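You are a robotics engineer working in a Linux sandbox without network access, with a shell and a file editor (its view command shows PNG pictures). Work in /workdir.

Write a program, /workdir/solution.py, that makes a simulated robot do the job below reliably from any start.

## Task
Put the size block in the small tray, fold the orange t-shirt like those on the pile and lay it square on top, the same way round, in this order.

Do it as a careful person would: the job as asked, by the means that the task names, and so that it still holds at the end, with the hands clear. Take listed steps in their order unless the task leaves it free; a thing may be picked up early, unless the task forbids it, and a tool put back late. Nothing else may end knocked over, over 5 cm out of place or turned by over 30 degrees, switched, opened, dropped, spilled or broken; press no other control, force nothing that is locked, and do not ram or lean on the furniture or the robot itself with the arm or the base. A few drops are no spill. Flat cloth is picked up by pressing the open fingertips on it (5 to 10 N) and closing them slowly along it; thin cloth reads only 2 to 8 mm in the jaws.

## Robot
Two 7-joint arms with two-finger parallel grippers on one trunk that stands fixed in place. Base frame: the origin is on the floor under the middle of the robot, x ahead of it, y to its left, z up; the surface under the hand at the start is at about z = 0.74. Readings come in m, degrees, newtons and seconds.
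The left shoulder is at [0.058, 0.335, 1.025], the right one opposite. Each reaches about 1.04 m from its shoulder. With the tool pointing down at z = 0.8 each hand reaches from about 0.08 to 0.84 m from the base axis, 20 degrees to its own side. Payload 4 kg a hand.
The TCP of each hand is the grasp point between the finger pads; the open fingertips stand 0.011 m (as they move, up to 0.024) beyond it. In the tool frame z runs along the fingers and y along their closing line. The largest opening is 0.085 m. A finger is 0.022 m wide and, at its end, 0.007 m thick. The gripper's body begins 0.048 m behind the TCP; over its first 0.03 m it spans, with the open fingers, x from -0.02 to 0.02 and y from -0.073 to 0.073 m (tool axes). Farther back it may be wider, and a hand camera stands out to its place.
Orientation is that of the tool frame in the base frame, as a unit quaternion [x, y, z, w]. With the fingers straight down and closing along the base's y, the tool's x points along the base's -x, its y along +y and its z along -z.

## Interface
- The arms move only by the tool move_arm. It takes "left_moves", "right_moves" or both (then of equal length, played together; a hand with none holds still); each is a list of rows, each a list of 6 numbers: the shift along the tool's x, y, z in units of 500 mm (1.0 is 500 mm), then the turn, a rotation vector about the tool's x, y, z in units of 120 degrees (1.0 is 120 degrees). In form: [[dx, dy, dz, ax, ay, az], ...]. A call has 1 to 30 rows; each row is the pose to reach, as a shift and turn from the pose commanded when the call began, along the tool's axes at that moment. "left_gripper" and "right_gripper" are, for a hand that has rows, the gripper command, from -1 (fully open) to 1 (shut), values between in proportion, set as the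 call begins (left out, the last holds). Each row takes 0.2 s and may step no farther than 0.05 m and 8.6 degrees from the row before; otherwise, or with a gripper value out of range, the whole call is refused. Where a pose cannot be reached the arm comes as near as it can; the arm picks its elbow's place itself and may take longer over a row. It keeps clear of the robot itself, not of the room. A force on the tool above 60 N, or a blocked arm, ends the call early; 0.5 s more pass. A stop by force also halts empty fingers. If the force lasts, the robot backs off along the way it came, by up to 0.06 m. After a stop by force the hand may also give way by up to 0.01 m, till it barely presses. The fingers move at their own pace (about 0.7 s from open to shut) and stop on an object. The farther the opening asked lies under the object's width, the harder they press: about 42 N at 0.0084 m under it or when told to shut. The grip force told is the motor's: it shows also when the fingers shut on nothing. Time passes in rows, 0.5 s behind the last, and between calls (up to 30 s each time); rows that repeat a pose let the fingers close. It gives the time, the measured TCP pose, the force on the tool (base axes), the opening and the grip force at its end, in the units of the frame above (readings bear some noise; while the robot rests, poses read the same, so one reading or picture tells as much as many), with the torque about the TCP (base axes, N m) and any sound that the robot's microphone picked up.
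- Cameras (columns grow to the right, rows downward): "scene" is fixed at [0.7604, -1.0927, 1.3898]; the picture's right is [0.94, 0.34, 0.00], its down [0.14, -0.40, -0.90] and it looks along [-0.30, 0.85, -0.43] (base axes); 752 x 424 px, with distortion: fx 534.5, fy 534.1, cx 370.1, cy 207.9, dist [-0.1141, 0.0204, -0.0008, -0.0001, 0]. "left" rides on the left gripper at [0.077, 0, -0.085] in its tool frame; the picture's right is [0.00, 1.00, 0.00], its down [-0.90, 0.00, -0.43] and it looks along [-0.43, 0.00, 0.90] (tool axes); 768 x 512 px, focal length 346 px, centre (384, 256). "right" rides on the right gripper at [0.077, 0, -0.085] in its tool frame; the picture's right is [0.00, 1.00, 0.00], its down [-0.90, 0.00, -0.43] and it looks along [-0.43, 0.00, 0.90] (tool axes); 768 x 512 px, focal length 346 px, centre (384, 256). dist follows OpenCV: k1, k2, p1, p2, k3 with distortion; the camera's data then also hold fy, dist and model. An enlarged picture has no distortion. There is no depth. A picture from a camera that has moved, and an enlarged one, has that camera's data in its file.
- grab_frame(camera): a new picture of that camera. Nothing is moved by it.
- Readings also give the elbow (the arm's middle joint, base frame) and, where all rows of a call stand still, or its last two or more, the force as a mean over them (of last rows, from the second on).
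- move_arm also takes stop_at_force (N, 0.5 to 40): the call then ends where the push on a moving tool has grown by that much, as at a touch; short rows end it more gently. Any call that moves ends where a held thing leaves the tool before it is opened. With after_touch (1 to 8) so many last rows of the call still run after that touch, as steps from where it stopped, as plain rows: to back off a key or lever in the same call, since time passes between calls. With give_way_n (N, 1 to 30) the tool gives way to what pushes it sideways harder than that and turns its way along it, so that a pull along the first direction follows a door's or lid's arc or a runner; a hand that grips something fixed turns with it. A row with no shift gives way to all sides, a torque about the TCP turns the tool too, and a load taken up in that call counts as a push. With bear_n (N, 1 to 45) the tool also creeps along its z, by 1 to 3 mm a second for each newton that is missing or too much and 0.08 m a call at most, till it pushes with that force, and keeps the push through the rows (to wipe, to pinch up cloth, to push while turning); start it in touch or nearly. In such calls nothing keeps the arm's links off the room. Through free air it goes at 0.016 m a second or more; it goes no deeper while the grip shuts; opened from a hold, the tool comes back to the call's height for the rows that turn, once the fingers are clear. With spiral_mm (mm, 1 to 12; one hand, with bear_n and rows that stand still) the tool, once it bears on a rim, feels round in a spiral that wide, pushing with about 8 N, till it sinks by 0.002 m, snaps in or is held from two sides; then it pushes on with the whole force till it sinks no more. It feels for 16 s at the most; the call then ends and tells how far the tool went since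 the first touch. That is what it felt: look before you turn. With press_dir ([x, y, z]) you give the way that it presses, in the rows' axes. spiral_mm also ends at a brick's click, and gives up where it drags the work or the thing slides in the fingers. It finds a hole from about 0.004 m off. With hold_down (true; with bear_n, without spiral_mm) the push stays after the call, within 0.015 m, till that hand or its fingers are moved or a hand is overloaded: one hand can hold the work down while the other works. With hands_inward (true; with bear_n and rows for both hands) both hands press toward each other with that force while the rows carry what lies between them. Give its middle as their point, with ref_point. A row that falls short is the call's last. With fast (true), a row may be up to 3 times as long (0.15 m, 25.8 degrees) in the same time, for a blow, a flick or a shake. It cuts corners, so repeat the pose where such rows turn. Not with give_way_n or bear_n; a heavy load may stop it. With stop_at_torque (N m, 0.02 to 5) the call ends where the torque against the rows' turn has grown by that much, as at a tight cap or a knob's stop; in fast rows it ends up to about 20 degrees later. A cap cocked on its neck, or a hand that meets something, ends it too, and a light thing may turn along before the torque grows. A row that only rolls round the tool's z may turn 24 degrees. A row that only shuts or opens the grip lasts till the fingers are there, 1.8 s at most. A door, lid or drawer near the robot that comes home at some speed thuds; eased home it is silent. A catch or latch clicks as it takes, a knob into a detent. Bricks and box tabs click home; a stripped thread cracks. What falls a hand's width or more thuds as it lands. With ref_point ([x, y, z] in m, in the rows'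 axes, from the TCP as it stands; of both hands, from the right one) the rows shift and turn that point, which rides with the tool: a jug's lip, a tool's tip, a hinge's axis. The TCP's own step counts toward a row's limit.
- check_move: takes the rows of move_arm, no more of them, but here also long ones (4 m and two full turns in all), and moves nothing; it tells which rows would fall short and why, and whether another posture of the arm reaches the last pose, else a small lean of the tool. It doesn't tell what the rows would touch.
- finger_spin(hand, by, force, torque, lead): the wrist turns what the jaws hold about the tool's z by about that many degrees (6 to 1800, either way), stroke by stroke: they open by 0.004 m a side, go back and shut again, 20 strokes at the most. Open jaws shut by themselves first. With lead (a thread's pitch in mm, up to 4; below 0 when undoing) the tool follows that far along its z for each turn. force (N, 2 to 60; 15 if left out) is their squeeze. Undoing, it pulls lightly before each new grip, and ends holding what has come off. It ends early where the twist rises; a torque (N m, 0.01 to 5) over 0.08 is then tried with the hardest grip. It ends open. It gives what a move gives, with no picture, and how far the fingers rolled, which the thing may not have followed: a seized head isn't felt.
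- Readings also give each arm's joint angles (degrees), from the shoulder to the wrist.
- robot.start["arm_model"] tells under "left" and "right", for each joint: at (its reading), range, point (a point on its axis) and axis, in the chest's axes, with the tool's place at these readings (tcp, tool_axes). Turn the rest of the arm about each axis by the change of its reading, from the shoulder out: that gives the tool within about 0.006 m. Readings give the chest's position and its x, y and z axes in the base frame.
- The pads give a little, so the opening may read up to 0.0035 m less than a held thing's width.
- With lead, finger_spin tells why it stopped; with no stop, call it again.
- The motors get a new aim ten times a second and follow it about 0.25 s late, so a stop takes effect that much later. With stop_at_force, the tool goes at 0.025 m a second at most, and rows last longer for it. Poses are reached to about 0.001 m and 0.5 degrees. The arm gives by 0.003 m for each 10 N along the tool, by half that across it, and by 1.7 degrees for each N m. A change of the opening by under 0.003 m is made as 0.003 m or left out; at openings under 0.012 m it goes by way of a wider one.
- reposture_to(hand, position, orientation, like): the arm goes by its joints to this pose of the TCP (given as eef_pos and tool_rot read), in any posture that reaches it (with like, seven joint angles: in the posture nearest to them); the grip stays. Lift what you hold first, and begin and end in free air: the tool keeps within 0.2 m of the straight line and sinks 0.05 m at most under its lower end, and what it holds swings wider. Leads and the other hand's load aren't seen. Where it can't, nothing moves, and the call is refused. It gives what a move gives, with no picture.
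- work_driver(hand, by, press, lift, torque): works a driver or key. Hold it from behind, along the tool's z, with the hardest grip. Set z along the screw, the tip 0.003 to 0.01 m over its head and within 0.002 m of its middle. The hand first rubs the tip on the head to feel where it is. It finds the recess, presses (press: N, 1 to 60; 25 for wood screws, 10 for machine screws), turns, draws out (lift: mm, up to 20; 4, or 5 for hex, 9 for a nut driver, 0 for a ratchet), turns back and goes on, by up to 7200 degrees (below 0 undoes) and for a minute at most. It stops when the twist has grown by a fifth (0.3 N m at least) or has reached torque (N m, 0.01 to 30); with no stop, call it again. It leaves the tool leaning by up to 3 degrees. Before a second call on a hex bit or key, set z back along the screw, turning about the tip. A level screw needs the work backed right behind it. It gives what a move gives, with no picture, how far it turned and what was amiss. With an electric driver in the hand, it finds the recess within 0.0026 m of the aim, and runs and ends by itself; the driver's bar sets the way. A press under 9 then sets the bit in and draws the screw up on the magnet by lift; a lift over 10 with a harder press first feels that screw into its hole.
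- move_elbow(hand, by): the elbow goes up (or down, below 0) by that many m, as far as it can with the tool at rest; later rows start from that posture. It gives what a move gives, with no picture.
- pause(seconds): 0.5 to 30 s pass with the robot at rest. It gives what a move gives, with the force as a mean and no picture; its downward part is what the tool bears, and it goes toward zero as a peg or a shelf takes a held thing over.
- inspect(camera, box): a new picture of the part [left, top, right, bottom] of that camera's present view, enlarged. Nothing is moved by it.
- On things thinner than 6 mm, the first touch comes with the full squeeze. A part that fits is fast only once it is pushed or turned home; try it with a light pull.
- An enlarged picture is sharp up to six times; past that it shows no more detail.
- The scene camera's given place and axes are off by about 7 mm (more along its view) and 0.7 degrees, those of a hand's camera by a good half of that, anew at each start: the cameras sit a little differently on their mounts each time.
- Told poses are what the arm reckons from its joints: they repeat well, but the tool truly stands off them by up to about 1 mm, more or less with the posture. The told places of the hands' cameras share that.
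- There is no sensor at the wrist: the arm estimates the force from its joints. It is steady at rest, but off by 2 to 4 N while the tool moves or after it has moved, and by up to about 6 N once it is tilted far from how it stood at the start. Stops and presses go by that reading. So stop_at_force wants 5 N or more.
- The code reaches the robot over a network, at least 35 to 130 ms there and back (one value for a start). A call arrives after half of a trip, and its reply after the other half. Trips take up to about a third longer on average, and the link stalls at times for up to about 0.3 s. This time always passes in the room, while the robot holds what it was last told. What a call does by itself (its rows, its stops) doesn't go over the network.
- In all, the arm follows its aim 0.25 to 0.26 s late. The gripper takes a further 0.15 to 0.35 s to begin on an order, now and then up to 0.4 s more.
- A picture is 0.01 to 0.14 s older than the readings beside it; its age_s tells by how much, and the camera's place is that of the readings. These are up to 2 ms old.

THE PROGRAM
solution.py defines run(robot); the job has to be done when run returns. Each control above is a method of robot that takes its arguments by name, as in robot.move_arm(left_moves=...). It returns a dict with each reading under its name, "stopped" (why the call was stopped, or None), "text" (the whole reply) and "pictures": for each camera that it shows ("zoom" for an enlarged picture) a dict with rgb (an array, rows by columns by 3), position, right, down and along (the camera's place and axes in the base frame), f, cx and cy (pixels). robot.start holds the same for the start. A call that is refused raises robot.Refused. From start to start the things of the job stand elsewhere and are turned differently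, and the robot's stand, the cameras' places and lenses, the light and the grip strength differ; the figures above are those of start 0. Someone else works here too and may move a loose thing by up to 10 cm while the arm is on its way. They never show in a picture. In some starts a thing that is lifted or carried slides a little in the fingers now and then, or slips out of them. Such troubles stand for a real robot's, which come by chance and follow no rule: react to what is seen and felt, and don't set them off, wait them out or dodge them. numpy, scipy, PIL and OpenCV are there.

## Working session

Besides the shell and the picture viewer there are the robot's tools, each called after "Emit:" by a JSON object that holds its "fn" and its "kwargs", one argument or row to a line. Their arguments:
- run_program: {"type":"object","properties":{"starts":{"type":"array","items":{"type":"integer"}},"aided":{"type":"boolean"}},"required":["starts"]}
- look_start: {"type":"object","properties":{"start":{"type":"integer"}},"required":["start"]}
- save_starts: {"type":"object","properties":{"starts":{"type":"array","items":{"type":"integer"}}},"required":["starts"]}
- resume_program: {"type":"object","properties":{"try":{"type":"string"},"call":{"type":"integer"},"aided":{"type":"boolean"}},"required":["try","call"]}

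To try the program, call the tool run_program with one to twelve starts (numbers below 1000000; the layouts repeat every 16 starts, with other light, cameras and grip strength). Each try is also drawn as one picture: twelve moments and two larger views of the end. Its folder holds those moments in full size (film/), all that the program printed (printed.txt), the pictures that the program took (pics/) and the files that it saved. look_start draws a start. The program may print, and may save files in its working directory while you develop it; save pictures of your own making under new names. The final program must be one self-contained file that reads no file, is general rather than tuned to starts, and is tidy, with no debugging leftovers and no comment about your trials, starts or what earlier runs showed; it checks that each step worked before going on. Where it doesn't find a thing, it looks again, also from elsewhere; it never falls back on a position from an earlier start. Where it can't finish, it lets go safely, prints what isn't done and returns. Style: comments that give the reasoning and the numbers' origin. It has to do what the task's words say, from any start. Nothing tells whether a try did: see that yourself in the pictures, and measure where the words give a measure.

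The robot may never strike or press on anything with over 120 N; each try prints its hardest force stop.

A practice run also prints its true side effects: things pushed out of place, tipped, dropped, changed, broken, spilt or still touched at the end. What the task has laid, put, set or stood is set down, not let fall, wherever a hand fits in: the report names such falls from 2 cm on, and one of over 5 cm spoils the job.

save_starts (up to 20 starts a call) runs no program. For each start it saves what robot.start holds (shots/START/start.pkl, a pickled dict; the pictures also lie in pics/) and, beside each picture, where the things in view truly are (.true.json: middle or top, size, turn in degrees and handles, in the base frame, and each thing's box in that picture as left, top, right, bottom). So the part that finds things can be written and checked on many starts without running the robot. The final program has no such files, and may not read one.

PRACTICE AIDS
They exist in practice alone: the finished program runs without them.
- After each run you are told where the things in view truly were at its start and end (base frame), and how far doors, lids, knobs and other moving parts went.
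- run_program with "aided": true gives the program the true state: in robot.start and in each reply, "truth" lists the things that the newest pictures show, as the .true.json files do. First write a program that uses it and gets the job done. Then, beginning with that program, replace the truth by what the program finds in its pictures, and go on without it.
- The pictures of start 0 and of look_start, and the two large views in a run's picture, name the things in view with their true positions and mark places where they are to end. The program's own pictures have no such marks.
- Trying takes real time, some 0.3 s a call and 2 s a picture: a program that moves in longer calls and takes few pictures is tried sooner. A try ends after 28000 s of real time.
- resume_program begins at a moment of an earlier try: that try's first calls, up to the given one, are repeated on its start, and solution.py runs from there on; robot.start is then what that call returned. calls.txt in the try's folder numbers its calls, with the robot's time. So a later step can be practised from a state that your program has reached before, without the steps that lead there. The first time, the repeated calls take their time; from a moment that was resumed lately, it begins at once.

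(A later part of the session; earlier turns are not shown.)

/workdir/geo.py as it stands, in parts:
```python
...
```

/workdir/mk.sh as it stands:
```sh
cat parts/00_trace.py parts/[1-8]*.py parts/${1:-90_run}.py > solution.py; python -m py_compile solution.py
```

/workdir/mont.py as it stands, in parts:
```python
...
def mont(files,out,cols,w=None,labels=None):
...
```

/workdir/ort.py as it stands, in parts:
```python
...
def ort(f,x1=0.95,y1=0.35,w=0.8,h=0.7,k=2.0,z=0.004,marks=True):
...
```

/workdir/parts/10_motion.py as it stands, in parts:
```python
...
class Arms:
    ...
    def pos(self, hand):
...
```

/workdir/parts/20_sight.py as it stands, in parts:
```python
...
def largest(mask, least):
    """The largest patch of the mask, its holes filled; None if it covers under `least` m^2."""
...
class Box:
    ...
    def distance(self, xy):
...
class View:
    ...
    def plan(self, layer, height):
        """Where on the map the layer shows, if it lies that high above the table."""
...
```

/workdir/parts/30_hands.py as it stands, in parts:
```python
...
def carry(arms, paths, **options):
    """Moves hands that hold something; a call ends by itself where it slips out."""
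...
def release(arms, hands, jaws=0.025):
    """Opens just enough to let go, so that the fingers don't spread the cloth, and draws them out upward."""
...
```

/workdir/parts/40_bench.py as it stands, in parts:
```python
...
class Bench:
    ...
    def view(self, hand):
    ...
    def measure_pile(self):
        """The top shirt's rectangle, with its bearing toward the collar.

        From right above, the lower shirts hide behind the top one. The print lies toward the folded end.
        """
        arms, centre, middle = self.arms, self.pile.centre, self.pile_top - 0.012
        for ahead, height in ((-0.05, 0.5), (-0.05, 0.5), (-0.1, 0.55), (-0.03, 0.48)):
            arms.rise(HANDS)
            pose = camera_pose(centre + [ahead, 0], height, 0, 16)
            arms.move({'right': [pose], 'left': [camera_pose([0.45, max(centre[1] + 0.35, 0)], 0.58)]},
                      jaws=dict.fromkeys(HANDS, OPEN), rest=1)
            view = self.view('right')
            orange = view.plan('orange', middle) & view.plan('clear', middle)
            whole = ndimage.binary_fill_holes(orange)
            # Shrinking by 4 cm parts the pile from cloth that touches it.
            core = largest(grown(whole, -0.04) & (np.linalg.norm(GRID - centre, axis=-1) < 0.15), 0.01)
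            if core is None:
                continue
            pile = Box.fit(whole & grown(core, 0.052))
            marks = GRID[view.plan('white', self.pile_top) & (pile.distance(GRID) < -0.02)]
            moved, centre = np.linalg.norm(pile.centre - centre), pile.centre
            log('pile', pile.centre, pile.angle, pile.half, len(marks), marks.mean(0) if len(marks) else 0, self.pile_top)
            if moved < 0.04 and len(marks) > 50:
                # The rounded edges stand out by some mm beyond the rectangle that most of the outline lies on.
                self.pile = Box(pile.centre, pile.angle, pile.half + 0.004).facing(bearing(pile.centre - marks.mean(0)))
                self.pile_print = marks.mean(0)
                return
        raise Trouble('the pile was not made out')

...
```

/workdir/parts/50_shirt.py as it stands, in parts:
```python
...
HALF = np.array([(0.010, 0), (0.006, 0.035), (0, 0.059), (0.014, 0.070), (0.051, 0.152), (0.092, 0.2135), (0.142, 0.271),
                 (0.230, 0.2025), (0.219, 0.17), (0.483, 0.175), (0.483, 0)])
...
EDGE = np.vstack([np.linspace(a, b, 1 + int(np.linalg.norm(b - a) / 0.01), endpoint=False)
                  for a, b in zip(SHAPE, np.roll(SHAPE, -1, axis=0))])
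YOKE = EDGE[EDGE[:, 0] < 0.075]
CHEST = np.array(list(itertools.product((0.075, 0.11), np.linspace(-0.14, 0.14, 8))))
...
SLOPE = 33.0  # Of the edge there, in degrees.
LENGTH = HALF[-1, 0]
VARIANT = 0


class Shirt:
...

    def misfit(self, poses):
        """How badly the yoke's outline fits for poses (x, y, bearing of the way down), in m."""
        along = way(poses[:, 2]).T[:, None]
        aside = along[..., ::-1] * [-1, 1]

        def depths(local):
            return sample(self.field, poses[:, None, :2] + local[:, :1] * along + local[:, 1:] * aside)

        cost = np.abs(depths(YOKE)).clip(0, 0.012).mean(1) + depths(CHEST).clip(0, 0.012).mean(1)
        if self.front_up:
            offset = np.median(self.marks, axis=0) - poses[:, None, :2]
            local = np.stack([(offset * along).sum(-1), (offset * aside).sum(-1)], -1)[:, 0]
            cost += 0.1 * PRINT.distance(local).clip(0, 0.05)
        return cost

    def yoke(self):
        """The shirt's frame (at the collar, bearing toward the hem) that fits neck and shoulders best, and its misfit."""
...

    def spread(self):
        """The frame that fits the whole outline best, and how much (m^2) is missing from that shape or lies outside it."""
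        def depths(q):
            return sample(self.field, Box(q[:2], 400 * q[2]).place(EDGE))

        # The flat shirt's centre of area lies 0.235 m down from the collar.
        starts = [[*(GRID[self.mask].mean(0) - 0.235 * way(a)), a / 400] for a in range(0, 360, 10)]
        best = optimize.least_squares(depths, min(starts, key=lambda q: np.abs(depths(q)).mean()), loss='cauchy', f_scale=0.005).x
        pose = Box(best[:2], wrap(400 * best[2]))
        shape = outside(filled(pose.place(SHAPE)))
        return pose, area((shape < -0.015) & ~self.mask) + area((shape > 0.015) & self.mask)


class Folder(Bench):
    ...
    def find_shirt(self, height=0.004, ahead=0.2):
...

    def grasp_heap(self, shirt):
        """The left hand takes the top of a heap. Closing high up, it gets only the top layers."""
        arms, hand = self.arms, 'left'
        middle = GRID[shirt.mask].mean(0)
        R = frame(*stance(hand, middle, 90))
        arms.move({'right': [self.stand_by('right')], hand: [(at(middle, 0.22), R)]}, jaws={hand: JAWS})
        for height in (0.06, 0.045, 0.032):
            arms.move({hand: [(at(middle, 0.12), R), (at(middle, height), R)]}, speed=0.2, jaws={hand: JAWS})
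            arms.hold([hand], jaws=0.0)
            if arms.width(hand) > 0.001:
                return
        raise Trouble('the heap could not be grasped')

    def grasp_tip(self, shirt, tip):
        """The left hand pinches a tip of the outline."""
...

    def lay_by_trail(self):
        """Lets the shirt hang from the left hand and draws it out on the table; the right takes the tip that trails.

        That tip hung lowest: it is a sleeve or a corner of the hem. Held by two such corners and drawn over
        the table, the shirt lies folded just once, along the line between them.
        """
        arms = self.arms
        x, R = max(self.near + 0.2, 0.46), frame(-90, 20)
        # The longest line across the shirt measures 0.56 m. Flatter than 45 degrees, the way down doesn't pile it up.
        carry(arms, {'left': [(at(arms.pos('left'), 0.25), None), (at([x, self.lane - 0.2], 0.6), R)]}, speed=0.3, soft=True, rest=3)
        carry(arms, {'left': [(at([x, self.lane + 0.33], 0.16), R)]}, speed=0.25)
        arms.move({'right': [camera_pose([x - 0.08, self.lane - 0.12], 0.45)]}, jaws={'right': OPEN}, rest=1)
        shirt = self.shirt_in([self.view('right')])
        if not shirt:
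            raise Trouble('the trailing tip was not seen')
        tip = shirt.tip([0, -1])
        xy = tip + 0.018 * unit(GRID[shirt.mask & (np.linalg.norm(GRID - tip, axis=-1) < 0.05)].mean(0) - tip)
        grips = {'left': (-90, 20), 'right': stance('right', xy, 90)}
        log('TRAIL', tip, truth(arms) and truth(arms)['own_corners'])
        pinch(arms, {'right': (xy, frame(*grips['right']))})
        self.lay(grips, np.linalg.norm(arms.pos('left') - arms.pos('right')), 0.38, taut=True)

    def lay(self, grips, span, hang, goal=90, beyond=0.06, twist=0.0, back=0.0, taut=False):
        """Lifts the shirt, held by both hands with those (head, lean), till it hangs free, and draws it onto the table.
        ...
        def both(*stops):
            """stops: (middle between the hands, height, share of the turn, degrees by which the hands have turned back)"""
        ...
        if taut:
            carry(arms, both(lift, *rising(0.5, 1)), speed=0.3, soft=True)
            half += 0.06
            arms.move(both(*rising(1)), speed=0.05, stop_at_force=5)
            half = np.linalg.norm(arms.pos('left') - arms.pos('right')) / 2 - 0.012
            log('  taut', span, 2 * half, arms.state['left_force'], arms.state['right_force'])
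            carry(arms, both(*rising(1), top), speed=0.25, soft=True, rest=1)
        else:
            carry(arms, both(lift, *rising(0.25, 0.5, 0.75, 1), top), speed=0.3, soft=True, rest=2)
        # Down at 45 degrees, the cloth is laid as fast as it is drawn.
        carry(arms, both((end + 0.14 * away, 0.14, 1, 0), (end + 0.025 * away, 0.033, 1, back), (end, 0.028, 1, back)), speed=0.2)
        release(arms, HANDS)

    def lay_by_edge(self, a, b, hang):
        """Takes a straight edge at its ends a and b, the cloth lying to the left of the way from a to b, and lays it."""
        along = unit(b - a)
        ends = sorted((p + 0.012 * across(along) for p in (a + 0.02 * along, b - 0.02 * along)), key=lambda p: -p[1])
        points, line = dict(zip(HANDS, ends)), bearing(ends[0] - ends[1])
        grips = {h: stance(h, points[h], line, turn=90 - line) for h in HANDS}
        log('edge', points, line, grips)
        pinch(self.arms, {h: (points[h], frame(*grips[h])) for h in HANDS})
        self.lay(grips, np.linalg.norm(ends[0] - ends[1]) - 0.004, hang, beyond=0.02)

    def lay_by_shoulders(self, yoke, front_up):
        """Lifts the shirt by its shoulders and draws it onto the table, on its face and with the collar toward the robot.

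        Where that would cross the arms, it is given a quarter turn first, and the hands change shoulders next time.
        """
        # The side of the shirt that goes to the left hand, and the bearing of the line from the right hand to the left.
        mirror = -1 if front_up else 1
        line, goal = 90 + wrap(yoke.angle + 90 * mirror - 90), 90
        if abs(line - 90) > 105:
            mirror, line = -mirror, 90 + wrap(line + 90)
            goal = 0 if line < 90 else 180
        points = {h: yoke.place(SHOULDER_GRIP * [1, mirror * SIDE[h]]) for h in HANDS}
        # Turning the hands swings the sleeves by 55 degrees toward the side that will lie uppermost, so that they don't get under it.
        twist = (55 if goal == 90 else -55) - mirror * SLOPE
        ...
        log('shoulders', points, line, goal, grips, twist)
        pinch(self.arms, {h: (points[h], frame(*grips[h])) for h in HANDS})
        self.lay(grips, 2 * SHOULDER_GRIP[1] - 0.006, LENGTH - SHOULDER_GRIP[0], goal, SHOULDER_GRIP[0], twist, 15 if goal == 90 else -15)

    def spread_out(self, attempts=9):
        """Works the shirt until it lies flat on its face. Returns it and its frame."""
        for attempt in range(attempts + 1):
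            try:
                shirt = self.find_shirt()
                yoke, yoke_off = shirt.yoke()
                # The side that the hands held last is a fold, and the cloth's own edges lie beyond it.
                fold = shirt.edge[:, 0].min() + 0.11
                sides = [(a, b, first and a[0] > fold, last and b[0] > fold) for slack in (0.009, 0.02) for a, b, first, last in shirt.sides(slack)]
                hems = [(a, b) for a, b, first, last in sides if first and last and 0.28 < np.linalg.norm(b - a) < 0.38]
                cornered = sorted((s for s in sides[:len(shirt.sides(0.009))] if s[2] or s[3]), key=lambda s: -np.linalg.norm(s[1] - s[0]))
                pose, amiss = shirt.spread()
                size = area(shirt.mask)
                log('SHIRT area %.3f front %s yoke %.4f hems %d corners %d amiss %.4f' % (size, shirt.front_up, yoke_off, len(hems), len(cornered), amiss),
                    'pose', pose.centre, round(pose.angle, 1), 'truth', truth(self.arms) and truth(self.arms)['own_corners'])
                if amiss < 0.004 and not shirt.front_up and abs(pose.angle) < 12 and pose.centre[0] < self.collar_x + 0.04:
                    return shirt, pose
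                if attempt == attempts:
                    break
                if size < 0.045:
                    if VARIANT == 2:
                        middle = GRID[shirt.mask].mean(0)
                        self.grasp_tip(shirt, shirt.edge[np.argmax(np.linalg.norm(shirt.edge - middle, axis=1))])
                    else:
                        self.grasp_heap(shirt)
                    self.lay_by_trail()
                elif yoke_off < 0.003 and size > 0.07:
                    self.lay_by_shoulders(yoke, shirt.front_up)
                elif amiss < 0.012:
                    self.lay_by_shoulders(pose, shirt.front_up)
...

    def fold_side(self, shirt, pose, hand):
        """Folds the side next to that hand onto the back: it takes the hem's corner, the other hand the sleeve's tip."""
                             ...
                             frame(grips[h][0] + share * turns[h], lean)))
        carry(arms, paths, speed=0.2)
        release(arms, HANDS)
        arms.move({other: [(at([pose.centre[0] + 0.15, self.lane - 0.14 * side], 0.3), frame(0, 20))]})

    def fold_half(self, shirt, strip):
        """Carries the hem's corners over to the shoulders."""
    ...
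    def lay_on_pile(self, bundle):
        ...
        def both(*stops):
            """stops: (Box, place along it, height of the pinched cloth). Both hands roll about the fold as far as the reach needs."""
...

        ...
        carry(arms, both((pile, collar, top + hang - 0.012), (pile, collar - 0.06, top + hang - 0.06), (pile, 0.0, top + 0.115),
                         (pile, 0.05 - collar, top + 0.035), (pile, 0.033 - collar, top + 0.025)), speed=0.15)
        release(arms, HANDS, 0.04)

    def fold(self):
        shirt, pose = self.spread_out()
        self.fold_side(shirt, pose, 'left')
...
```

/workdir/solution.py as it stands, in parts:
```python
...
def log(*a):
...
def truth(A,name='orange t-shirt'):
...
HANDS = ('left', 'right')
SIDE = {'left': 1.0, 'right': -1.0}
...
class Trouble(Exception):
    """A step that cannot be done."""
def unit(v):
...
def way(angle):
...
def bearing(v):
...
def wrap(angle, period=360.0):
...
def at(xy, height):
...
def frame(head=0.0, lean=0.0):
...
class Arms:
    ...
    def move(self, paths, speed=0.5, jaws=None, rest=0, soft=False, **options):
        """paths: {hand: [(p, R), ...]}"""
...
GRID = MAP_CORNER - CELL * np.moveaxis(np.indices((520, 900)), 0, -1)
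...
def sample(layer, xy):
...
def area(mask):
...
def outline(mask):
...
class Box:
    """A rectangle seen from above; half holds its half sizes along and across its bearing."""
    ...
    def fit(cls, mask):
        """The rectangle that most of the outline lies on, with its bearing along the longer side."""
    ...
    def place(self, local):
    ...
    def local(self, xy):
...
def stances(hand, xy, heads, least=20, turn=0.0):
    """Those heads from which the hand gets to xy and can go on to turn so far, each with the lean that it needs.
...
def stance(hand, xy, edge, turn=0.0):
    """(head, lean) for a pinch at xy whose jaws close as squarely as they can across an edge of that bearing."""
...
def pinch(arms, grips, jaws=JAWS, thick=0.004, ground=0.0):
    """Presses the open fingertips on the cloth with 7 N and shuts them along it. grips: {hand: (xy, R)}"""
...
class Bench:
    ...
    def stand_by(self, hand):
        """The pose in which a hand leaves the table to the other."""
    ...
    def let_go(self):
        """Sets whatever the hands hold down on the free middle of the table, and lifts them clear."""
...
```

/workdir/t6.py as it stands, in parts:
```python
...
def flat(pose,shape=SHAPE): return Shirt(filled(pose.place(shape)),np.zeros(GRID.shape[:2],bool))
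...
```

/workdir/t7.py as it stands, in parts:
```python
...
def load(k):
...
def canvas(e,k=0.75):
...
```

View /workdir/v/a.png

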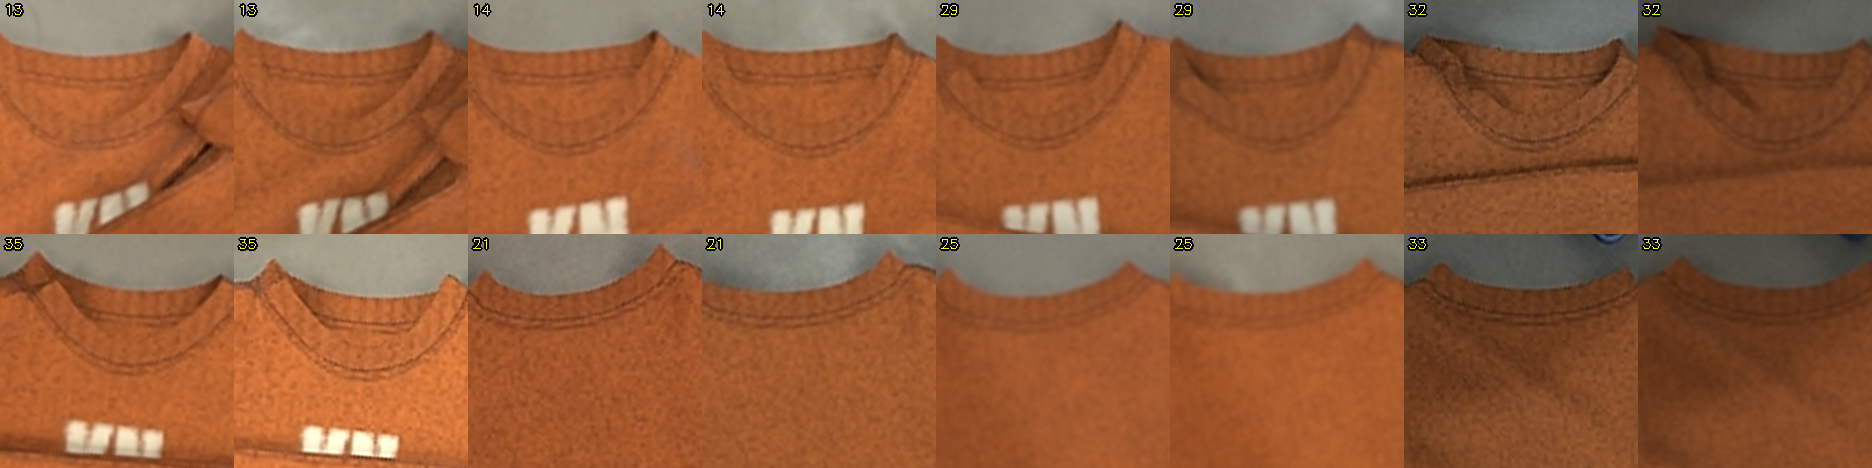

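```bash
cd /workdir && cp parts/50_shirt.py old/50_shirt_022.py && python - <<'E'
p='parts/50_shirt.py'; s=open(p).read()
a=s.index("YOKE = EDGE"); b=s.index("LENGTH = HALF")
s=s[:a]+'''# The neck with one shoulder and its sleeve, and some points of the chest beside them.
WING = EDGE[(EDGE[:, 0] < 0.225) & (EDGE[:, 1] > -0.075) & ((EDGE[:, 0] < 0.1) | (EDGE[:, 1] > 0.215))]
CHEST = np.array(list(itertools.product((0.05, 0.1, 0.15), np.linspace(-0.06, 0.1, 5))))
SHOULDER_GRIP = np.array([0.066, 0.164])  # 8 mm inside the edge, at the sleeve's seam.
SLOPE = 33.0  # Of the edge there, in degrees.
'''+s[b:]
a=s.index("    def misfit(self"); b=s.index("    def spread(self)")
s=s[:a]+'''    def inside(self, tip, depth):
        """The point that far from a tip of the outline, toward the cloth around it."""
        return tip + depth * unit(GRID[self.mask & (np.linalg.norm(GRID - tip, axis=-1) < 0.05)].mean(0) - tip)

    def misfit(self, poses, side):
        """How badly the wing of that side fits for poses (x, y, bearing of the way down), in m."""
        along = way(poses[:, 2]).T[:, None]
        aside = along[..., ::-1] * [-side, side]

        def depths(local):
            return sample(self.field, poses[:, None, :2] + local[:, :1] * along + local[:, 1:] * aside)

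        return np.abs(depths(WING)).clip(0, 0.015).mean(1) + depths(CHEST).clip(0, 0.015).mean(1)

    def wing(self):
        """The shirt's frame (at the collar, bearing toward the hem) that fits the neck and one sleeve best, and its misfit."""
        poses, scale = np.array([(*(p - 0.01 * way(a)), a) for p in self.edge[::3] for a in range(0, 360, 4)]), [1, 1, 400]
        fits = [optimize.minimize(lambda q: self.misfit(q[None] * scale, side)[0], start, method='Nelder-Mead',
                                  options={'initial_simplex': start + 0.005 * np.eye(4, 3), 'xatol': 3e-4, 'fatol': 1e-5})
                for side in (1, -1) for start in poses[np.argsort(self.misfit(poses, side))[:5]] / scale]
        best = min(fits, key=lambda fit: fit.fun)
        return Box(best.x[:2], wrap(400 * best.x[2])), best.fun

    def shoulders(self, pose):
        """Where to pinch the shoulder of each side (1, -1); None if one doesn't lie at the outline."""
        points = {}
        for side in (1, -1):
            aim = pose.place(SHOULDER_GRIP * [1, side])
            edge = self.edge[np.linalg.norm(self.edge - aim, axis=1).argmin()]
            if np.linalg.norm(edge - aim) > 0.03:
                return None
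            points[side] = self.inside(edge, 0.008)
        return points

    def corners(self):
        """Tips worth lifting the shirt by, the best first.

        The best are right angles between long sides, as the hem has them. Those along the near side don't
        count: that is the fold by which the shirt was laid. Then come the tips that stand out farthest.
        """
        points = cv2.approxPolyDP(self.edge.astype(np.float32), 0.012, True)[:, 0].astype(float)
        turn = np.sign(cv2.contourArea(points.astype(np.float32), oriented=True))
        square = []
        for a, b, c in zip(np.roll(points, 1, axis=0), points, np.roll(points, -1, axis=0)):
            shorter = min(np.linalg.norm(b - a), np.linalg.norm(c - b))
            if shorter > 0.07 and 62 < turn * wrap(bearing(c - b) - bearing(b - a)) < 118 and b[0] > self.edge[:, 0].min() + 0.11:
                square.append((shorter, b))
        tips, middle = [b for _, b in sorted(square, key=lambda s: -s[0])], GRID[self.mask].mean(0)
        for tip in self.edge[np.argsort(-np.linalg.norm(self.edge - middle, axis=1))]:
            if len(tips) < 4 and all(np.linalg.norm(tip - other) > 0.08 for other in tips):
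                tips.append(tip)
        return tips

'''+s[b:]
a=s.index("    def grasp_heap(self"); b=s.index("    def lay_by_trail(self")
s=s[:a]+'''    def grasp_tip(self, shirt, skip):
        """The left hand pinches the best tip that it can reach, after skipping so many."""
        tips = [(tip, shirt.inside(tip, 0.02)) for tip in shirt.corners()]
        tips = [(tip, xy) for tip, xy in tips if any(stances('left', xy, np.arange(0, 360, 15)))]
        if not tips:
            raise Trouble('the shirt is out of reach')
        tip, xy = tips[skip % len(tips)]
        R = frame(*stance('left', xy, bearing(xy - tip) + 90))
        log('tip', tip, skip)
        self.arms.move({'right': [self.stand_by('right')], 'left': [(at(xy, 0.22), R)]})
        pinch(self.arms, {'left': (xy, R)})

'''+s[b:]
s=s.replace("xy = tip + 0.018 * unit(GRID[shirt.mask & (np.linalg.norm(GRID - tip, axis=-1) < 0.05)].mean(0) - tip)","xy = shirt.inside(tip, 0.018)")
a=s.index("    def lay_by_edge(self"); b=s.index("    def lay_by_shoulders(self")
s=s[:a]+s[b:]
s=s.replace("def lay_by_shoulders(self, yoke, front_up):","def lay_by_shoulders(self, shoulders, front_up):")
s=s.replace("line, goal = 90 + wrap(yoke.angle + 90 * mirror - 90), 90","line, goal = 90 + wrap(bearing(shoulders[mirror] - shoulders[-mirror]) - 90), 90")
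s=s.replace("points = {h: yoke.place(SHOULDER_GRIP * [1, mirror * SIDE[h]]) for h in HANDS}","points = {h: shoulders[mirror * SIDE[h]] for h in HANDS}")
s=s.replace("self.lay(grips, 2 * SHOULDER_GRIP[1] - 0.006, LENGTH","span = min(2 * SHOULDER_GRIP[1], np.linalg.norm(points['left'] - points['right']) + 0.01) - 0.006\n        self.lay(grips, span, LENGTH")
a=s.index("    def spread_out(self"); b=s.index("    def fold_side(self")
s=s[:a]+'''    def spread_out(self, attempts=9):
        """Works the shirt until it lies flat on its face. Returns it and its frame."""
        size, stuck, by_shoulders = 0.0, 0, 0
        for attempt in range(attempts + 1):
            try:
                shirt = self.find_shirt()
                pose, amiss = shirt.spread()
                wing, misfit = shirt.wing()
                stuck, size = (stuck + 1) * (abs(area(shirt.mask) - size) < 0.004), area(shirt.mask)
                log('SHIRT area %.3f front %s wing %.4f amiss %.4f' % (size, shirt.front_up, misfit, amiss),
                    'pose', pose.centre, round(pose.angle, 1), 'truth', truth(self.arms) and truth(self.arms)['own_corners'])
                if amiss < 0.005 and not shirt.front_up and abs(pose.angle) < 12 and pose.centre[0] < self.collar_x + 0.04:
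                    return shirt, pose
                if attempt == attempts:
                    break
                # A sleeve that lies free fits within 3 mm, and other outlines are off by 4 mm and more.
                shoulders = shirt.shoulders(pose) if amiss < 0.012 else shirt.shoulders(wing) if misfit < 0.0033 else None
                by_shoulders = by_shoulders + 1 if shoulders and by_shoulders < 4 else 0
                if by_shoulders:
                    self.lay_by_shoulders(shoulders, shirt.front_up)
                else:
                    self.grasp_tip(shirt, stuck)
                    self.lay_by_trail()
            except Trouble as trouble:
                log('trouble', trouble)
                self.let_go()
        raise Trouble('the shirt could not be spread out')

'''+s[b:]
s=s.replace("VARIANT = 0\n","")
open(p,'w').write(s)
E
sh mk.sh && cat > t8.py <<'E'
from t7 import *
from solution import *
ims=[];lab=[]
for i,k in enumerate(list(D)[int(sys.argv[1]):]):
    sh,e=load(k); im,P=canvas(e)
    y,off=sh.wing(); pose,amiss=sh.spread()
    s=sh.shoulders(pose) if amiss<0.012 else sh.shoulders(y) if off<0.0033 else None
    if s:
        for q in s.values(): cv2.circle(im,P(q),4,(0,255,0),2)
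    else:
        for j,t in enumerate(sh.corners()[:2]): cv2.circle(im,P(sh.inside(t,0.02)),4-2*j,(255,255,0),2)
    ims.append(im); lab.append('%d %s/%s a%.3f y%.1f m%.0f'%(i,k[1],k[2],area(sh.mask),1000*off,1000*amiss))
mont(ims,'v/a.png',8,labels=lab)
E
python t8.py 0 && echo ok
```

```text
ok
```

View /workdir/v/a.png

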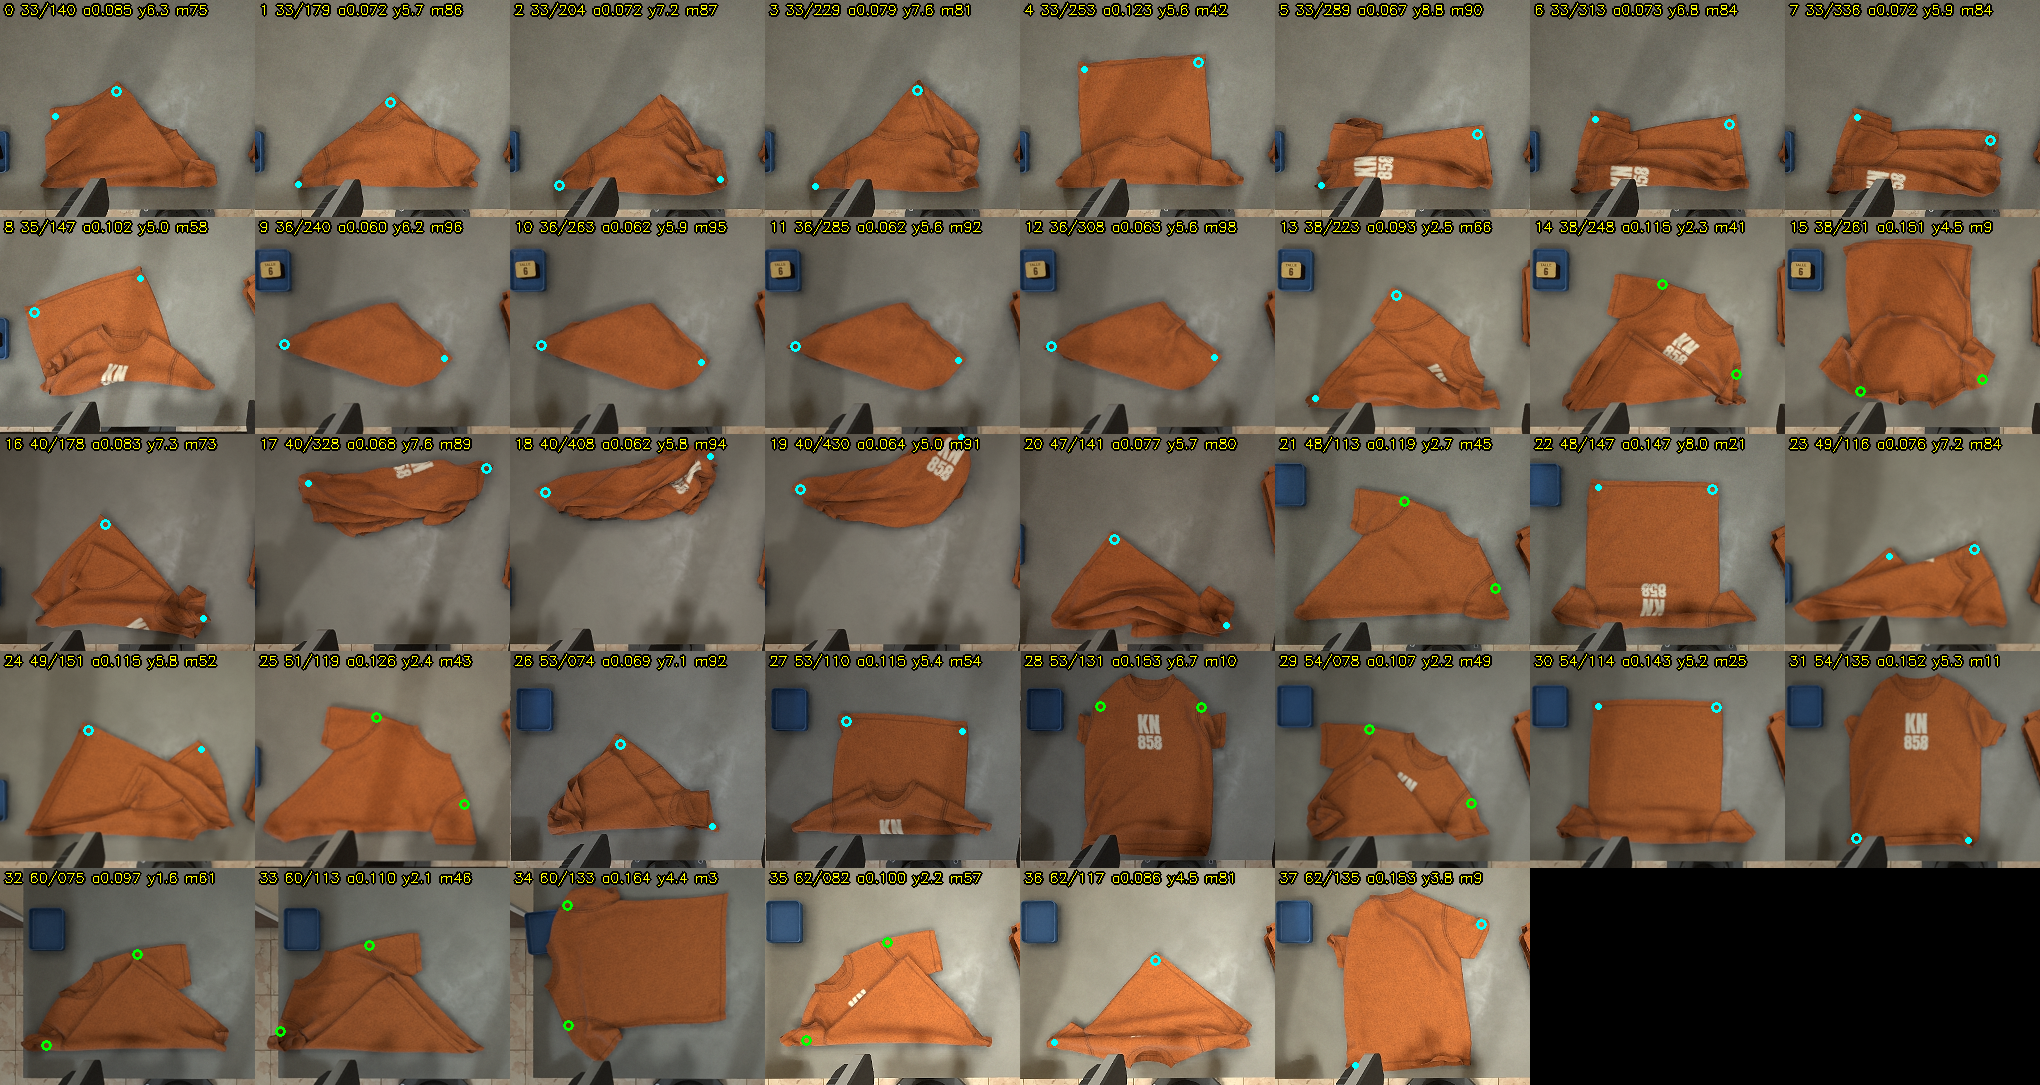

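```bash
cd /workdir && python - <<'E' && echo ok
from t7 import *
from solution import *
K=list(D); ims=[]
for i in (32,33,35,14,29,21):
    sh,e=load(K[i]); y,off=sh.wing(); f=e['file']; n=int(f.split('/')[-1][:3])
    if i>30: f=f.replace('%03d_right'%n,'%03d_left'%(n-1))
    x1,y1=y.centre[0]+0.08,y.centre[1]+(0.17 if i>30 else 0.08)
    im=ort(f,x1,y1,0.27,0.3,2.3,marks=False); P=lambda p:(int(round((y1-p[1])*1150)),int(round((x1-p[0])*1150)))
    for s in (1,-1): cv2.circle(im,P(y.place(SHOULDER_GRIP*[1,s])),4,(255,255,0),1)
    ims.append(im)
mont(ims,'v/a.png',6)
E
```

```text
ok
```

View /workdir/v/a.png

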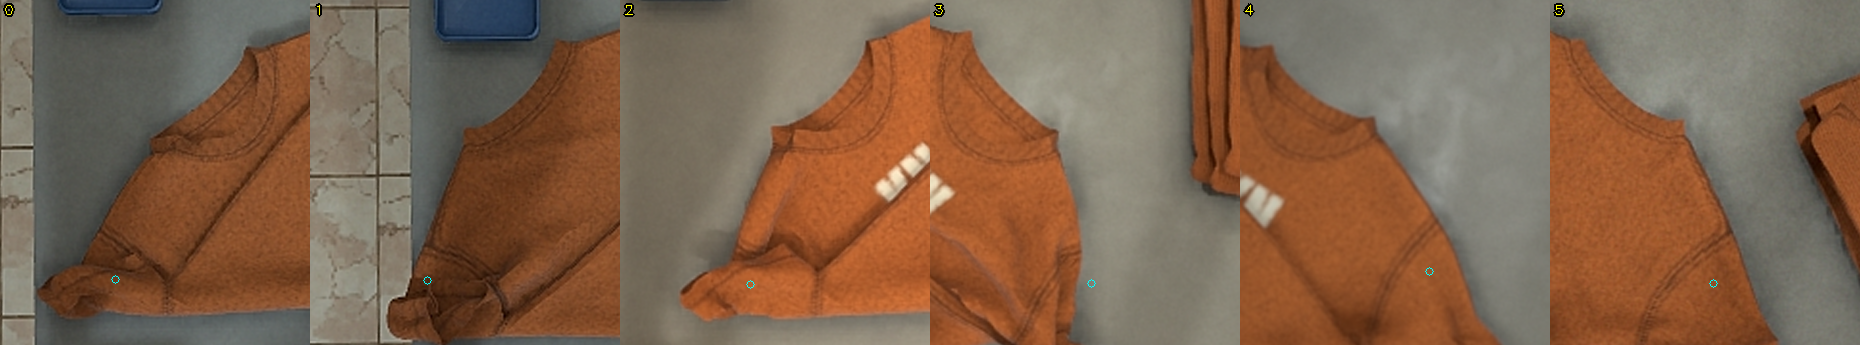

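```bash
cd /workdir && python - <<'E'
p='parts/50_shirt.py'; s=open(p).read()
s=s.replace('''that fits the neck and one sleeve best, and its misfit."""''','''that fits the neck and one sleeve best; its misfit and that side."""''')
s=s.replace('''        fits = [optimize.minimize(lambda q: self.misfit(q[None] * scale, side)[0], start, method='Nelder-Mead',
                                  options={'initial_simplex': start + 0.005 * np.eye(4, 3), 'xatol': 3e-4, 'fatol': 1e-5})
''','''        fits = [(optimize.minimize(lambda q: self.misfit(q[None] * scale, side)[0], start, method='Nelder-Mead',
                                   options={'initial_simplex': start + 0.005 * np.eye(4, 3), 'xatol': 3e-4, 'fatol': 1e-5}), side)
''')
s=s.replace('''        best = min(fits, key=lambda fit: fit.fun)
        return Box(best.x[:2], wrap(400 * best.x[2])), best.fun
''','''        best, side = min(fits, key=lambda fit: fit[0].fun)
        return Box(best.x[:2], wrap(400 * best.x[2])), best.fun, side
''')
s=s.replace('''    def shoulders(self, pose):
        """Where to pinch the shoulder of each side (1, -1); None if one doesn't lie at the outline."""
        points = {}
        for side in (1, -1):
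            aim = pose.place(SHOULDER_GRIP * [1, side])
''','''    def shoulders(self, pose, free=(1, -1)):
        """Where to pinch the shoulder of each side (1, -1); None if one doesn't lie at the outline.

        A sleeve that doesn't lie free may cover its seam, so that shoulder is taken 3 cm nearer to the neck.
        """
        points = {}
        for side in (1, -1):
            aim = pose.place((SHOULDER_GRIP if side in free else np.array([0.037, 0.132])) * [1, side])
''')
s=s.replace("wing, misfit = shirt.wing()","wing, misfit, side = shirt.wing()").replace("shirt.shoulders(wing) if","shirt.shoulders(wing, [side]) if")
open(p,'w').write(s)
E
sh mk.sh; sed -i 's/y,off=sh.wing()/y,off,sd=sh.wing()/; s/sh.shoulders(y)/sh.shoulders(y,[sd])/' t8.py; cat t6.py; cat dry.py
```

```text
import sys
from dry import *
from solution import *
from space import NEAR,things
np.set_printoptions(precision=3,suppress=True)
V=len(sys.argv)>3
S.log=print if V else (lambda *a:None)
def make(l):
    D=Dry({h:POSTURE for h in HANDS}); D.shorts=[]; job=Folder(D); T=things(l)
    job.table=Box((NEAR[l]+0.3125,-0.14),0,(0.3125,0.6)); job.view=lambda h:None
    P=T['folded orange t-shirt']; 
    yaw=P['yaw']
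    job.pile=Box(P['centre'][:2],yaw+90,(0.118,0.106)); job.pile_top=0.06
    job.survey(job.lane)
    return D,job,T
def flat(pose,shape=SHAPE): return Shirt(filled(pose.place(shape)),np.zeros(GRID.shape[:2],bool))
def case(job,T,name):
    c=np.array([job.near+0.3,job.lane])
    if name=='heap':
        sh=flat(Box(T['orange t-shirt']['centre'][:2],0),Box((0,0),0,(0.08,0.08)).corners())
        job.shirt_in=lambda v:flat(Box((max(job.near+0.2,0.46),job.lane+0.1),0),Box((0,0),0,(0.05,0.22)).corners())
        job.grasp_heap(sh); job.lay_by_trail()
    elif name.startswith('sh'):
        a,front=name[2:-1],name[-1]=='f'; a=float(a)
        job.lay_by_shoulders(Box(c-(0.24 if abs(wrap(a,180))<5 else 0.16)*way(a),a),front)
    elif name.startswith('edge'):
        a=float(name[4:]); m=c+(0.2 if a==0 else 0.0)*way(a); d=way(a+90)
        job.lay_by_edge(m-0.165*d,m+0.165*d,0.47)
    elif name=='fold':
        pose=Box((job.collar_x,job.lane),0)
        job.fold_side(flat(pose),pose,'left'); job.survey(job.lane); job.fold_side(flat(pose),pose,'right'); job.survey(job.lane)
        strip=Box(pose.point(0.245),0,(0.24,0.105)); job.fold_half(flat(Box((0,0),0),strip.corners()),strip); job.survey(job.lane,0.1)
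        job.lay_on_pile(Box(pose.point(0.125),0,(0.12,0.105)))
    job.survey(job.lane)
for l in map(int,sys.argv[1].split(',')):
    for name in sys.argv[2].split(','):
        D,job,T=make(l); t=D.t; err=''
        try: case(job,T,name)
        except Trouble as e: err=str(e)
        print(l,name,'t %.0f'%(D.t-t),'gap %.3f@%.0f'%D.close,'sw',[round(swivel(job.arms.state,h)) for h in HANDS],err,D.shorts[:1],flush=True)
"""A kinematic stand-in for the robot: follows rows by least-norm IK, to see the postures."""
import numpy as np, ik, solution as S
from scipy.spatial.transform import Rotation as Rot
class Refused(Exception): pass
class Dry:
    Refused=Refused
    def __init__(s,q): s.q={h:np.array(q[h],float) for h in S.HANDS}; s.t=0; s.shut={h:False for h in S.HANDS}; s.close=(9,0); s.start=s.state('')
    def state(s,text):
        d=dict(clock=s.t,stopped=None,text=text)
        for h in S.HANDS:
            p,R,pts,_=ik.fk(h,s.q[h])
            d.update({h+'_eef_pos':p,h+'_tool_rot':Rot.from_matrix(R).as_quat(),h+'_width':0.004,h+'_force':[0,0,0],h+'_joint angles':s.q[h].copy(),h+'_elbow':pts[3],h+'_gripper_force':40*s.shut[h]})
        return d
    def gap(s):
        """least distance between capsule models of the two arms"""
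        pts={}
        for h in S.HANDS:
            p,R,P,_=ik.fk(h,s.q[h]); z=R[:,2]
            ball=[(p-0.0*z,0.02),(p+0.077*R[:,0]-0.085*z,0.03)]+[(p-d*z+a*R[:,1],0.028) for d in (0.06,0.09) for a in (-0.035,0.035)]+[(p-d*z,0.047) for d in (0.13,0.17,0.21,0.26,0.31)]
            ball+=[(P[3]+t*(P[5]-P[3]),0.055) for t in np.linspace(0,1,6)]
            pts[h]=(np.array([b[0] for b in ball]),np.array([b[1] for b in ball]))
        (a,ra),(b,rb)=pts.values()
        return (np.linalg.norm(a[:,None]-b[None],axis=-1)-ra[:,None]-rb[None]).min()
    def move_arm(s,**k):
        text=''; hs=[h for h in S.HANDS if h+'_moves' in k]; base={h:ik.fk(h,s.q[h])[:2] for h in hs}; last=dict(base)
        n=len(k[hs[0]+'_moves'])
        for i in range(n):
            for h in hs:
                p0,R0=base[h]; r=k[h+'_moves'][i]
                goal=(p0+R0@np.array(r[:3])*0.5,R0@Rot.from_rotvec(np.array(r[3:])*120,degrees=True).as_matrix())
                for sh in (0.33,0.67,1): s.q[h],e=ik.ik(h,s.q[h],*S.between(last[h],goal,sh),n=10)
                last[h]=goal
                if e>0.004: text=f'{h} (row {i} short by {e:.3f} q {np.round(s.q[h])}'
            s.close=min(s.close,(s.gap(),s.t))
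            if text: break
            if 'stop_at_force' in k and i>n/3: break
        for h in hs:
            if h+'_gripper' in k: s.shut[h]=k[h+'_gripper']>0.95
        s.t+=0.5+0.2*n
        if text: s.shorts.append((round(s.t,1),text))
        return s.state(text)
    shorts=[]
    def reposture_to(s,hand,position,orientation,like):
        s.q[hand],e=ik.ik(hand,like,np.array(position),Rot.from_quat(orientation).as_matrix(),n=200); s.t+=5
        return s.state('')
    def set_swivel(s,h,goal):
        p,R,_,_=ik.fk(h,s.q[h])
        for i in range(200):
            sw=S.swivel(s.state(''),h)
            if abs(sw-goal)<1: break
            P,Q,pts,ax=ik.fk(h,s.q[h]); J=np.vstack([np.cross(ax,P-pts).T,ax.T]); n=np.linalg.svd(J)[2][-1]
            q0=s.q[h].copy(); s.q[h]=q0+0.1*n; d=S.swivel(s.state(''),h)-sw
            s.q[h]=ik.ik(h,q0+np.sign(d*(goal-sw))*1.5*n,p,R)[0]
        return s.state('')
    def move_elbow(s,hand,by):
        st=s.state(''); z=st[hand+'_elbow'][2]+by; sw=S.swivel(st,hand)
        for i in range(40):
            sw+=3*np.sign(-by)*np.sign(sw); st=s.set_swivel(hand,sw)
            if (st[hand+'_elbow'][2]-z)*by>=0 or abs(sw)<3: break
        s.t+=1; return st
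```

```bash
cd /workdir && python - <<'E'
p='t6.py'; s=open(p).read()
s=s.replace("job.grasp_heap(sh)","job.grasp_tip(sh,0)")
s=s.replace("job.lay_by_shoulders(Box(c-(0.24 if abs(wrap(a,180))<5 else 0.16)*way(a),a),front)","pose=Box(c-(0.24 if abs(wrap(a,90))<5 else 0.16)*way(a),a); job.lay_by_shoulders(flat(pose).shoulders(pose),front)")
open(p,'w').write(s)
E
time python t6.py 0,7,3 heap,sh135f,sh135b,sh-140f,sh-140b,sh90b,sh-90b,sh90f,sh-90f,fold; grep -n '^pile' runs/020_start3{2,3,5}/log.txt; ls runs/020_start33/pics | grep png | sed -n '14,45p' | tr '\n' ' '
```

```text
0 heap t 42 gap 0.154@0 sw [16, 42]  []
0 sh135f t 22 gap 0.148@16 sw [20, 18]  []
0 sh135b t 21 gap 0.012@7 sw [18, 52]  []
0 sh-140f t 22 gap 0.148@19 sw [12, 30]  []
0 sh-140b t 21 gap 0.043@7 sw [53, 34]  []
0 sh90b t 20 gap 0.080@1 sw [12, 57]  []
0 sh-90b t 22 gap 0.081@1 sw [59, 18]  []
0 sh90f t 20 gap 0.006@1 sw [55, 21]  []
0 sh-90f t 20 gap 0.052@1 sw [12, 51]  []
0 fold t 73 gap 0.024@38 sw [17, 24]  []
7 heap t 42 gap 0.154@0 sw [46, 22]  []
7 sh135f t 22 gap 0.150@16 sw [34, 19]  []
7 sh135b t 21 gap 0.024@7 sw [32, 55]  []
7 sh-140f t 22 gap 0.148@16 sw [21, 32]  []
7 sh-140b t 21 gap 0.014@12 sw [56, 29]  []
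7 sh90b t 22 gap 0.078@1 sw [21, 56]  []
7 sh-90b t 20 gap 0.078@1 sw [60, 19]  []
7 sh90f t 20 gap 0.079@1 sw [54, 19]  []
7 sh-90f t 20 gap 0.015@1 sw [21, 56]  []
7 fold t 73 gap 0.033@59 sw [23, 20]  []
3 heap t 37 gap 0.154@37 sw [23, 6]  []
3 sh135f t 20 gap 0.154@20 sw [18, 4]  []
3 sh135b t 22 gap 0.077@19 sw [-8, 78]  []
3 sh-140f t 20 gap 0.154@19 sw [-42, 1]  []
3 sh-140b t 20 gap 0.047@7 sw [36, -1]  []
3 sh90b t 22 gap 0.080@1 sw [-41, 66]  []
3 sh-90b t 20 gap 0.080@1 sw [45, 4]  []
3 sh90f t 20 gap -0.001@1 sw [38, 4]  []
3 sh-90f t 21 gap 0.070@1 sw [-40, 69]  []
3 fold t 85 gap 0.009@43 sw [-11, 8]  []
runs/020_start32/log.txt:47:pile [ 0.568 -0.355] 20.373322738171876 [0.115 0.103] 1120 [ 0.525 -0.365] 0.05820000000000004
runs/020_start32/log.txt:58:pile [ 0.57  -0.352] 19.983278754685248 [0.114 0.103] 1115 [ 0.528 -0.361] 0.05820000000000004
runs/020_start33/log.txt:30:pile [ 0.55  -0.327] 154.63775681912387 [0.113 0.102] 1056 [ 0.513 -0.302] 0.05820000000000004
runs/020_start33/log.txt:41:pile [ 0.545 -0.327] 154.07381904098537 [0.113 0.103] 1057 [ 0.509 -0.302] 0.05820000000000004
runs/020_start35/log.txt:34:pile [ 0.522 -0.553] 23.105614417016753 [0.112 0.101] 1007 [ 0.48  -0.564] 0.06369999999999999
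runs/020_start35/log.txt:45:pile [ 0.519 -0.556] 22.553377465651337 [0.112 0.101] 1034 [ 0.478 -0.567] 0.06369999999999999
040_left.png 041_right.png 044_left.png 045_right.png 047_right.png 050_left.png 051_right.png 053_left.png 054_right.png 057_left.png 058_right.png 060_left.png 061_right.png 064_left.png 065_right.png 067_left.png 068_right.png 070_left.png 071_right.png 074_right.png 077_left.png 078_right.png 080_left.png 081_right.png 085_left.png 086_left.png 097_left.png 098_right.png 101_left.png 102_right.png 112_right.png 126_left.png 
real	0m27.806s
user	0m27.599s
sys	0m0.404s
```

```bash
cd /workdir && python - <<'E' && echo ok
from ort import *
import glob
ims=[ort('runs/020_start33/pics/074_right.png',0.545+0.17,-0.327+0.17,0.34,0.34,3.2,z=0.058,marks=False)]
f=sorted(glob.glob('runs/020_start33/pics/06[15]_right.png'))
ims+=[cv2.imread(x) for x in f]
mont(ims,'v/a.png',3,w=600)
E
```

```text
ok
```

View /workdir/v/a.png

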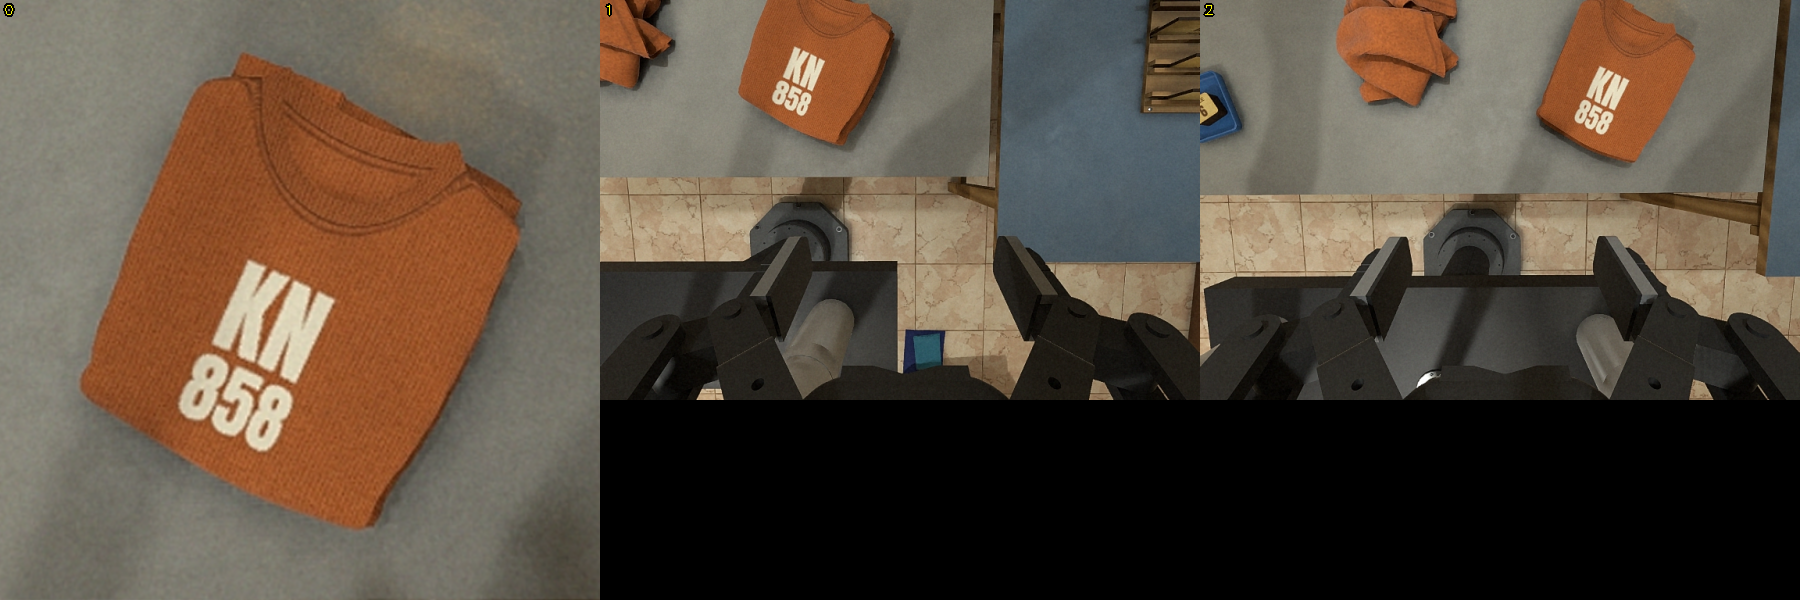

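```bash
cd /workdir && cat >> parts/00_trace.py <<'E'
def snap(A,size=0.42):
    c=A.robot.start.get('pictures',{}).get('scene')
    if not c: return
    d=(A.pos('left')+A.pos('right'))/2; d[2]=(d[2]+0.76)/2; d=d-c['position']; z=d@c['along']
    u,v,r=c['cx']+c['f']*(d@c['right'])/z,c['cy']+c['f']*(d@c['down'])/z,c['f']*size/z/1.5
    try: A.robot.inspect(camera='scene',box=[int(max(u-r,0)),int(max(v-0.8*r,0)),int(min(u+r,751)),int(min(v+0.8*r,423))])
    except A.robot.Refused as e: log('snap',e)
E
python - <<'E'
p='/workdir/parts/50_shirt.py'; s=open(p).read()
s=s.replace("        carry(arms, paths, speed=0.2)\n        release(arms, HANDS)\n\n    def lay_on_pile","        carry(arms, paths, speed=0.2)\n        snap(arms, 0.3)\n        release(arms, HANDS)\n\n    def lay_on_pile")
s=s.replace("soft=True, rest=2)\n        carry(arms, both((pile, collar, top + hang - 0.012)","soft=True, rest=2)\n        snap(arms)\n        carry(arms, both((pile, collar, top + hang - 0.012)")
s=s.replace("speed=0.15)\n        release(arms, HANDS, 0.04)","speed=0.15)\n        snap(arms, 0.3)\n        release(arms, HANDS, 0.04)")
s=s.replace("shirt, pose = self.spread_out()","shirt, pose = self.spread_out(5)")
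s=s.replace("""        self.view('right')
        for head""","""        view = self.view('right')
        marks = GRID[view.plan('white', self.pile_top + 0.015) & (self.pile.distance(GRID) < -0.01)]
        mask = largest(view.plan('orange', self.pile_top) & view.plan('clear', self.pile_top), 0.01)
        local = self.pile.local(outline(mask))
        log('END', len(marks), len(marks) and self.pile.local(marks.mean(0)) - self.pile.local(self.pile_print), local.min(0) + self.pile.half, local.max(0) - self.pile.half, truth(self.arms))
        for head""")
open(p,'w').write(s)
E
sh mk.sh && python t6.py 0 fold
```

```text
0 fold t 73 gap 0.024@38 sw [17, 24]  []
```

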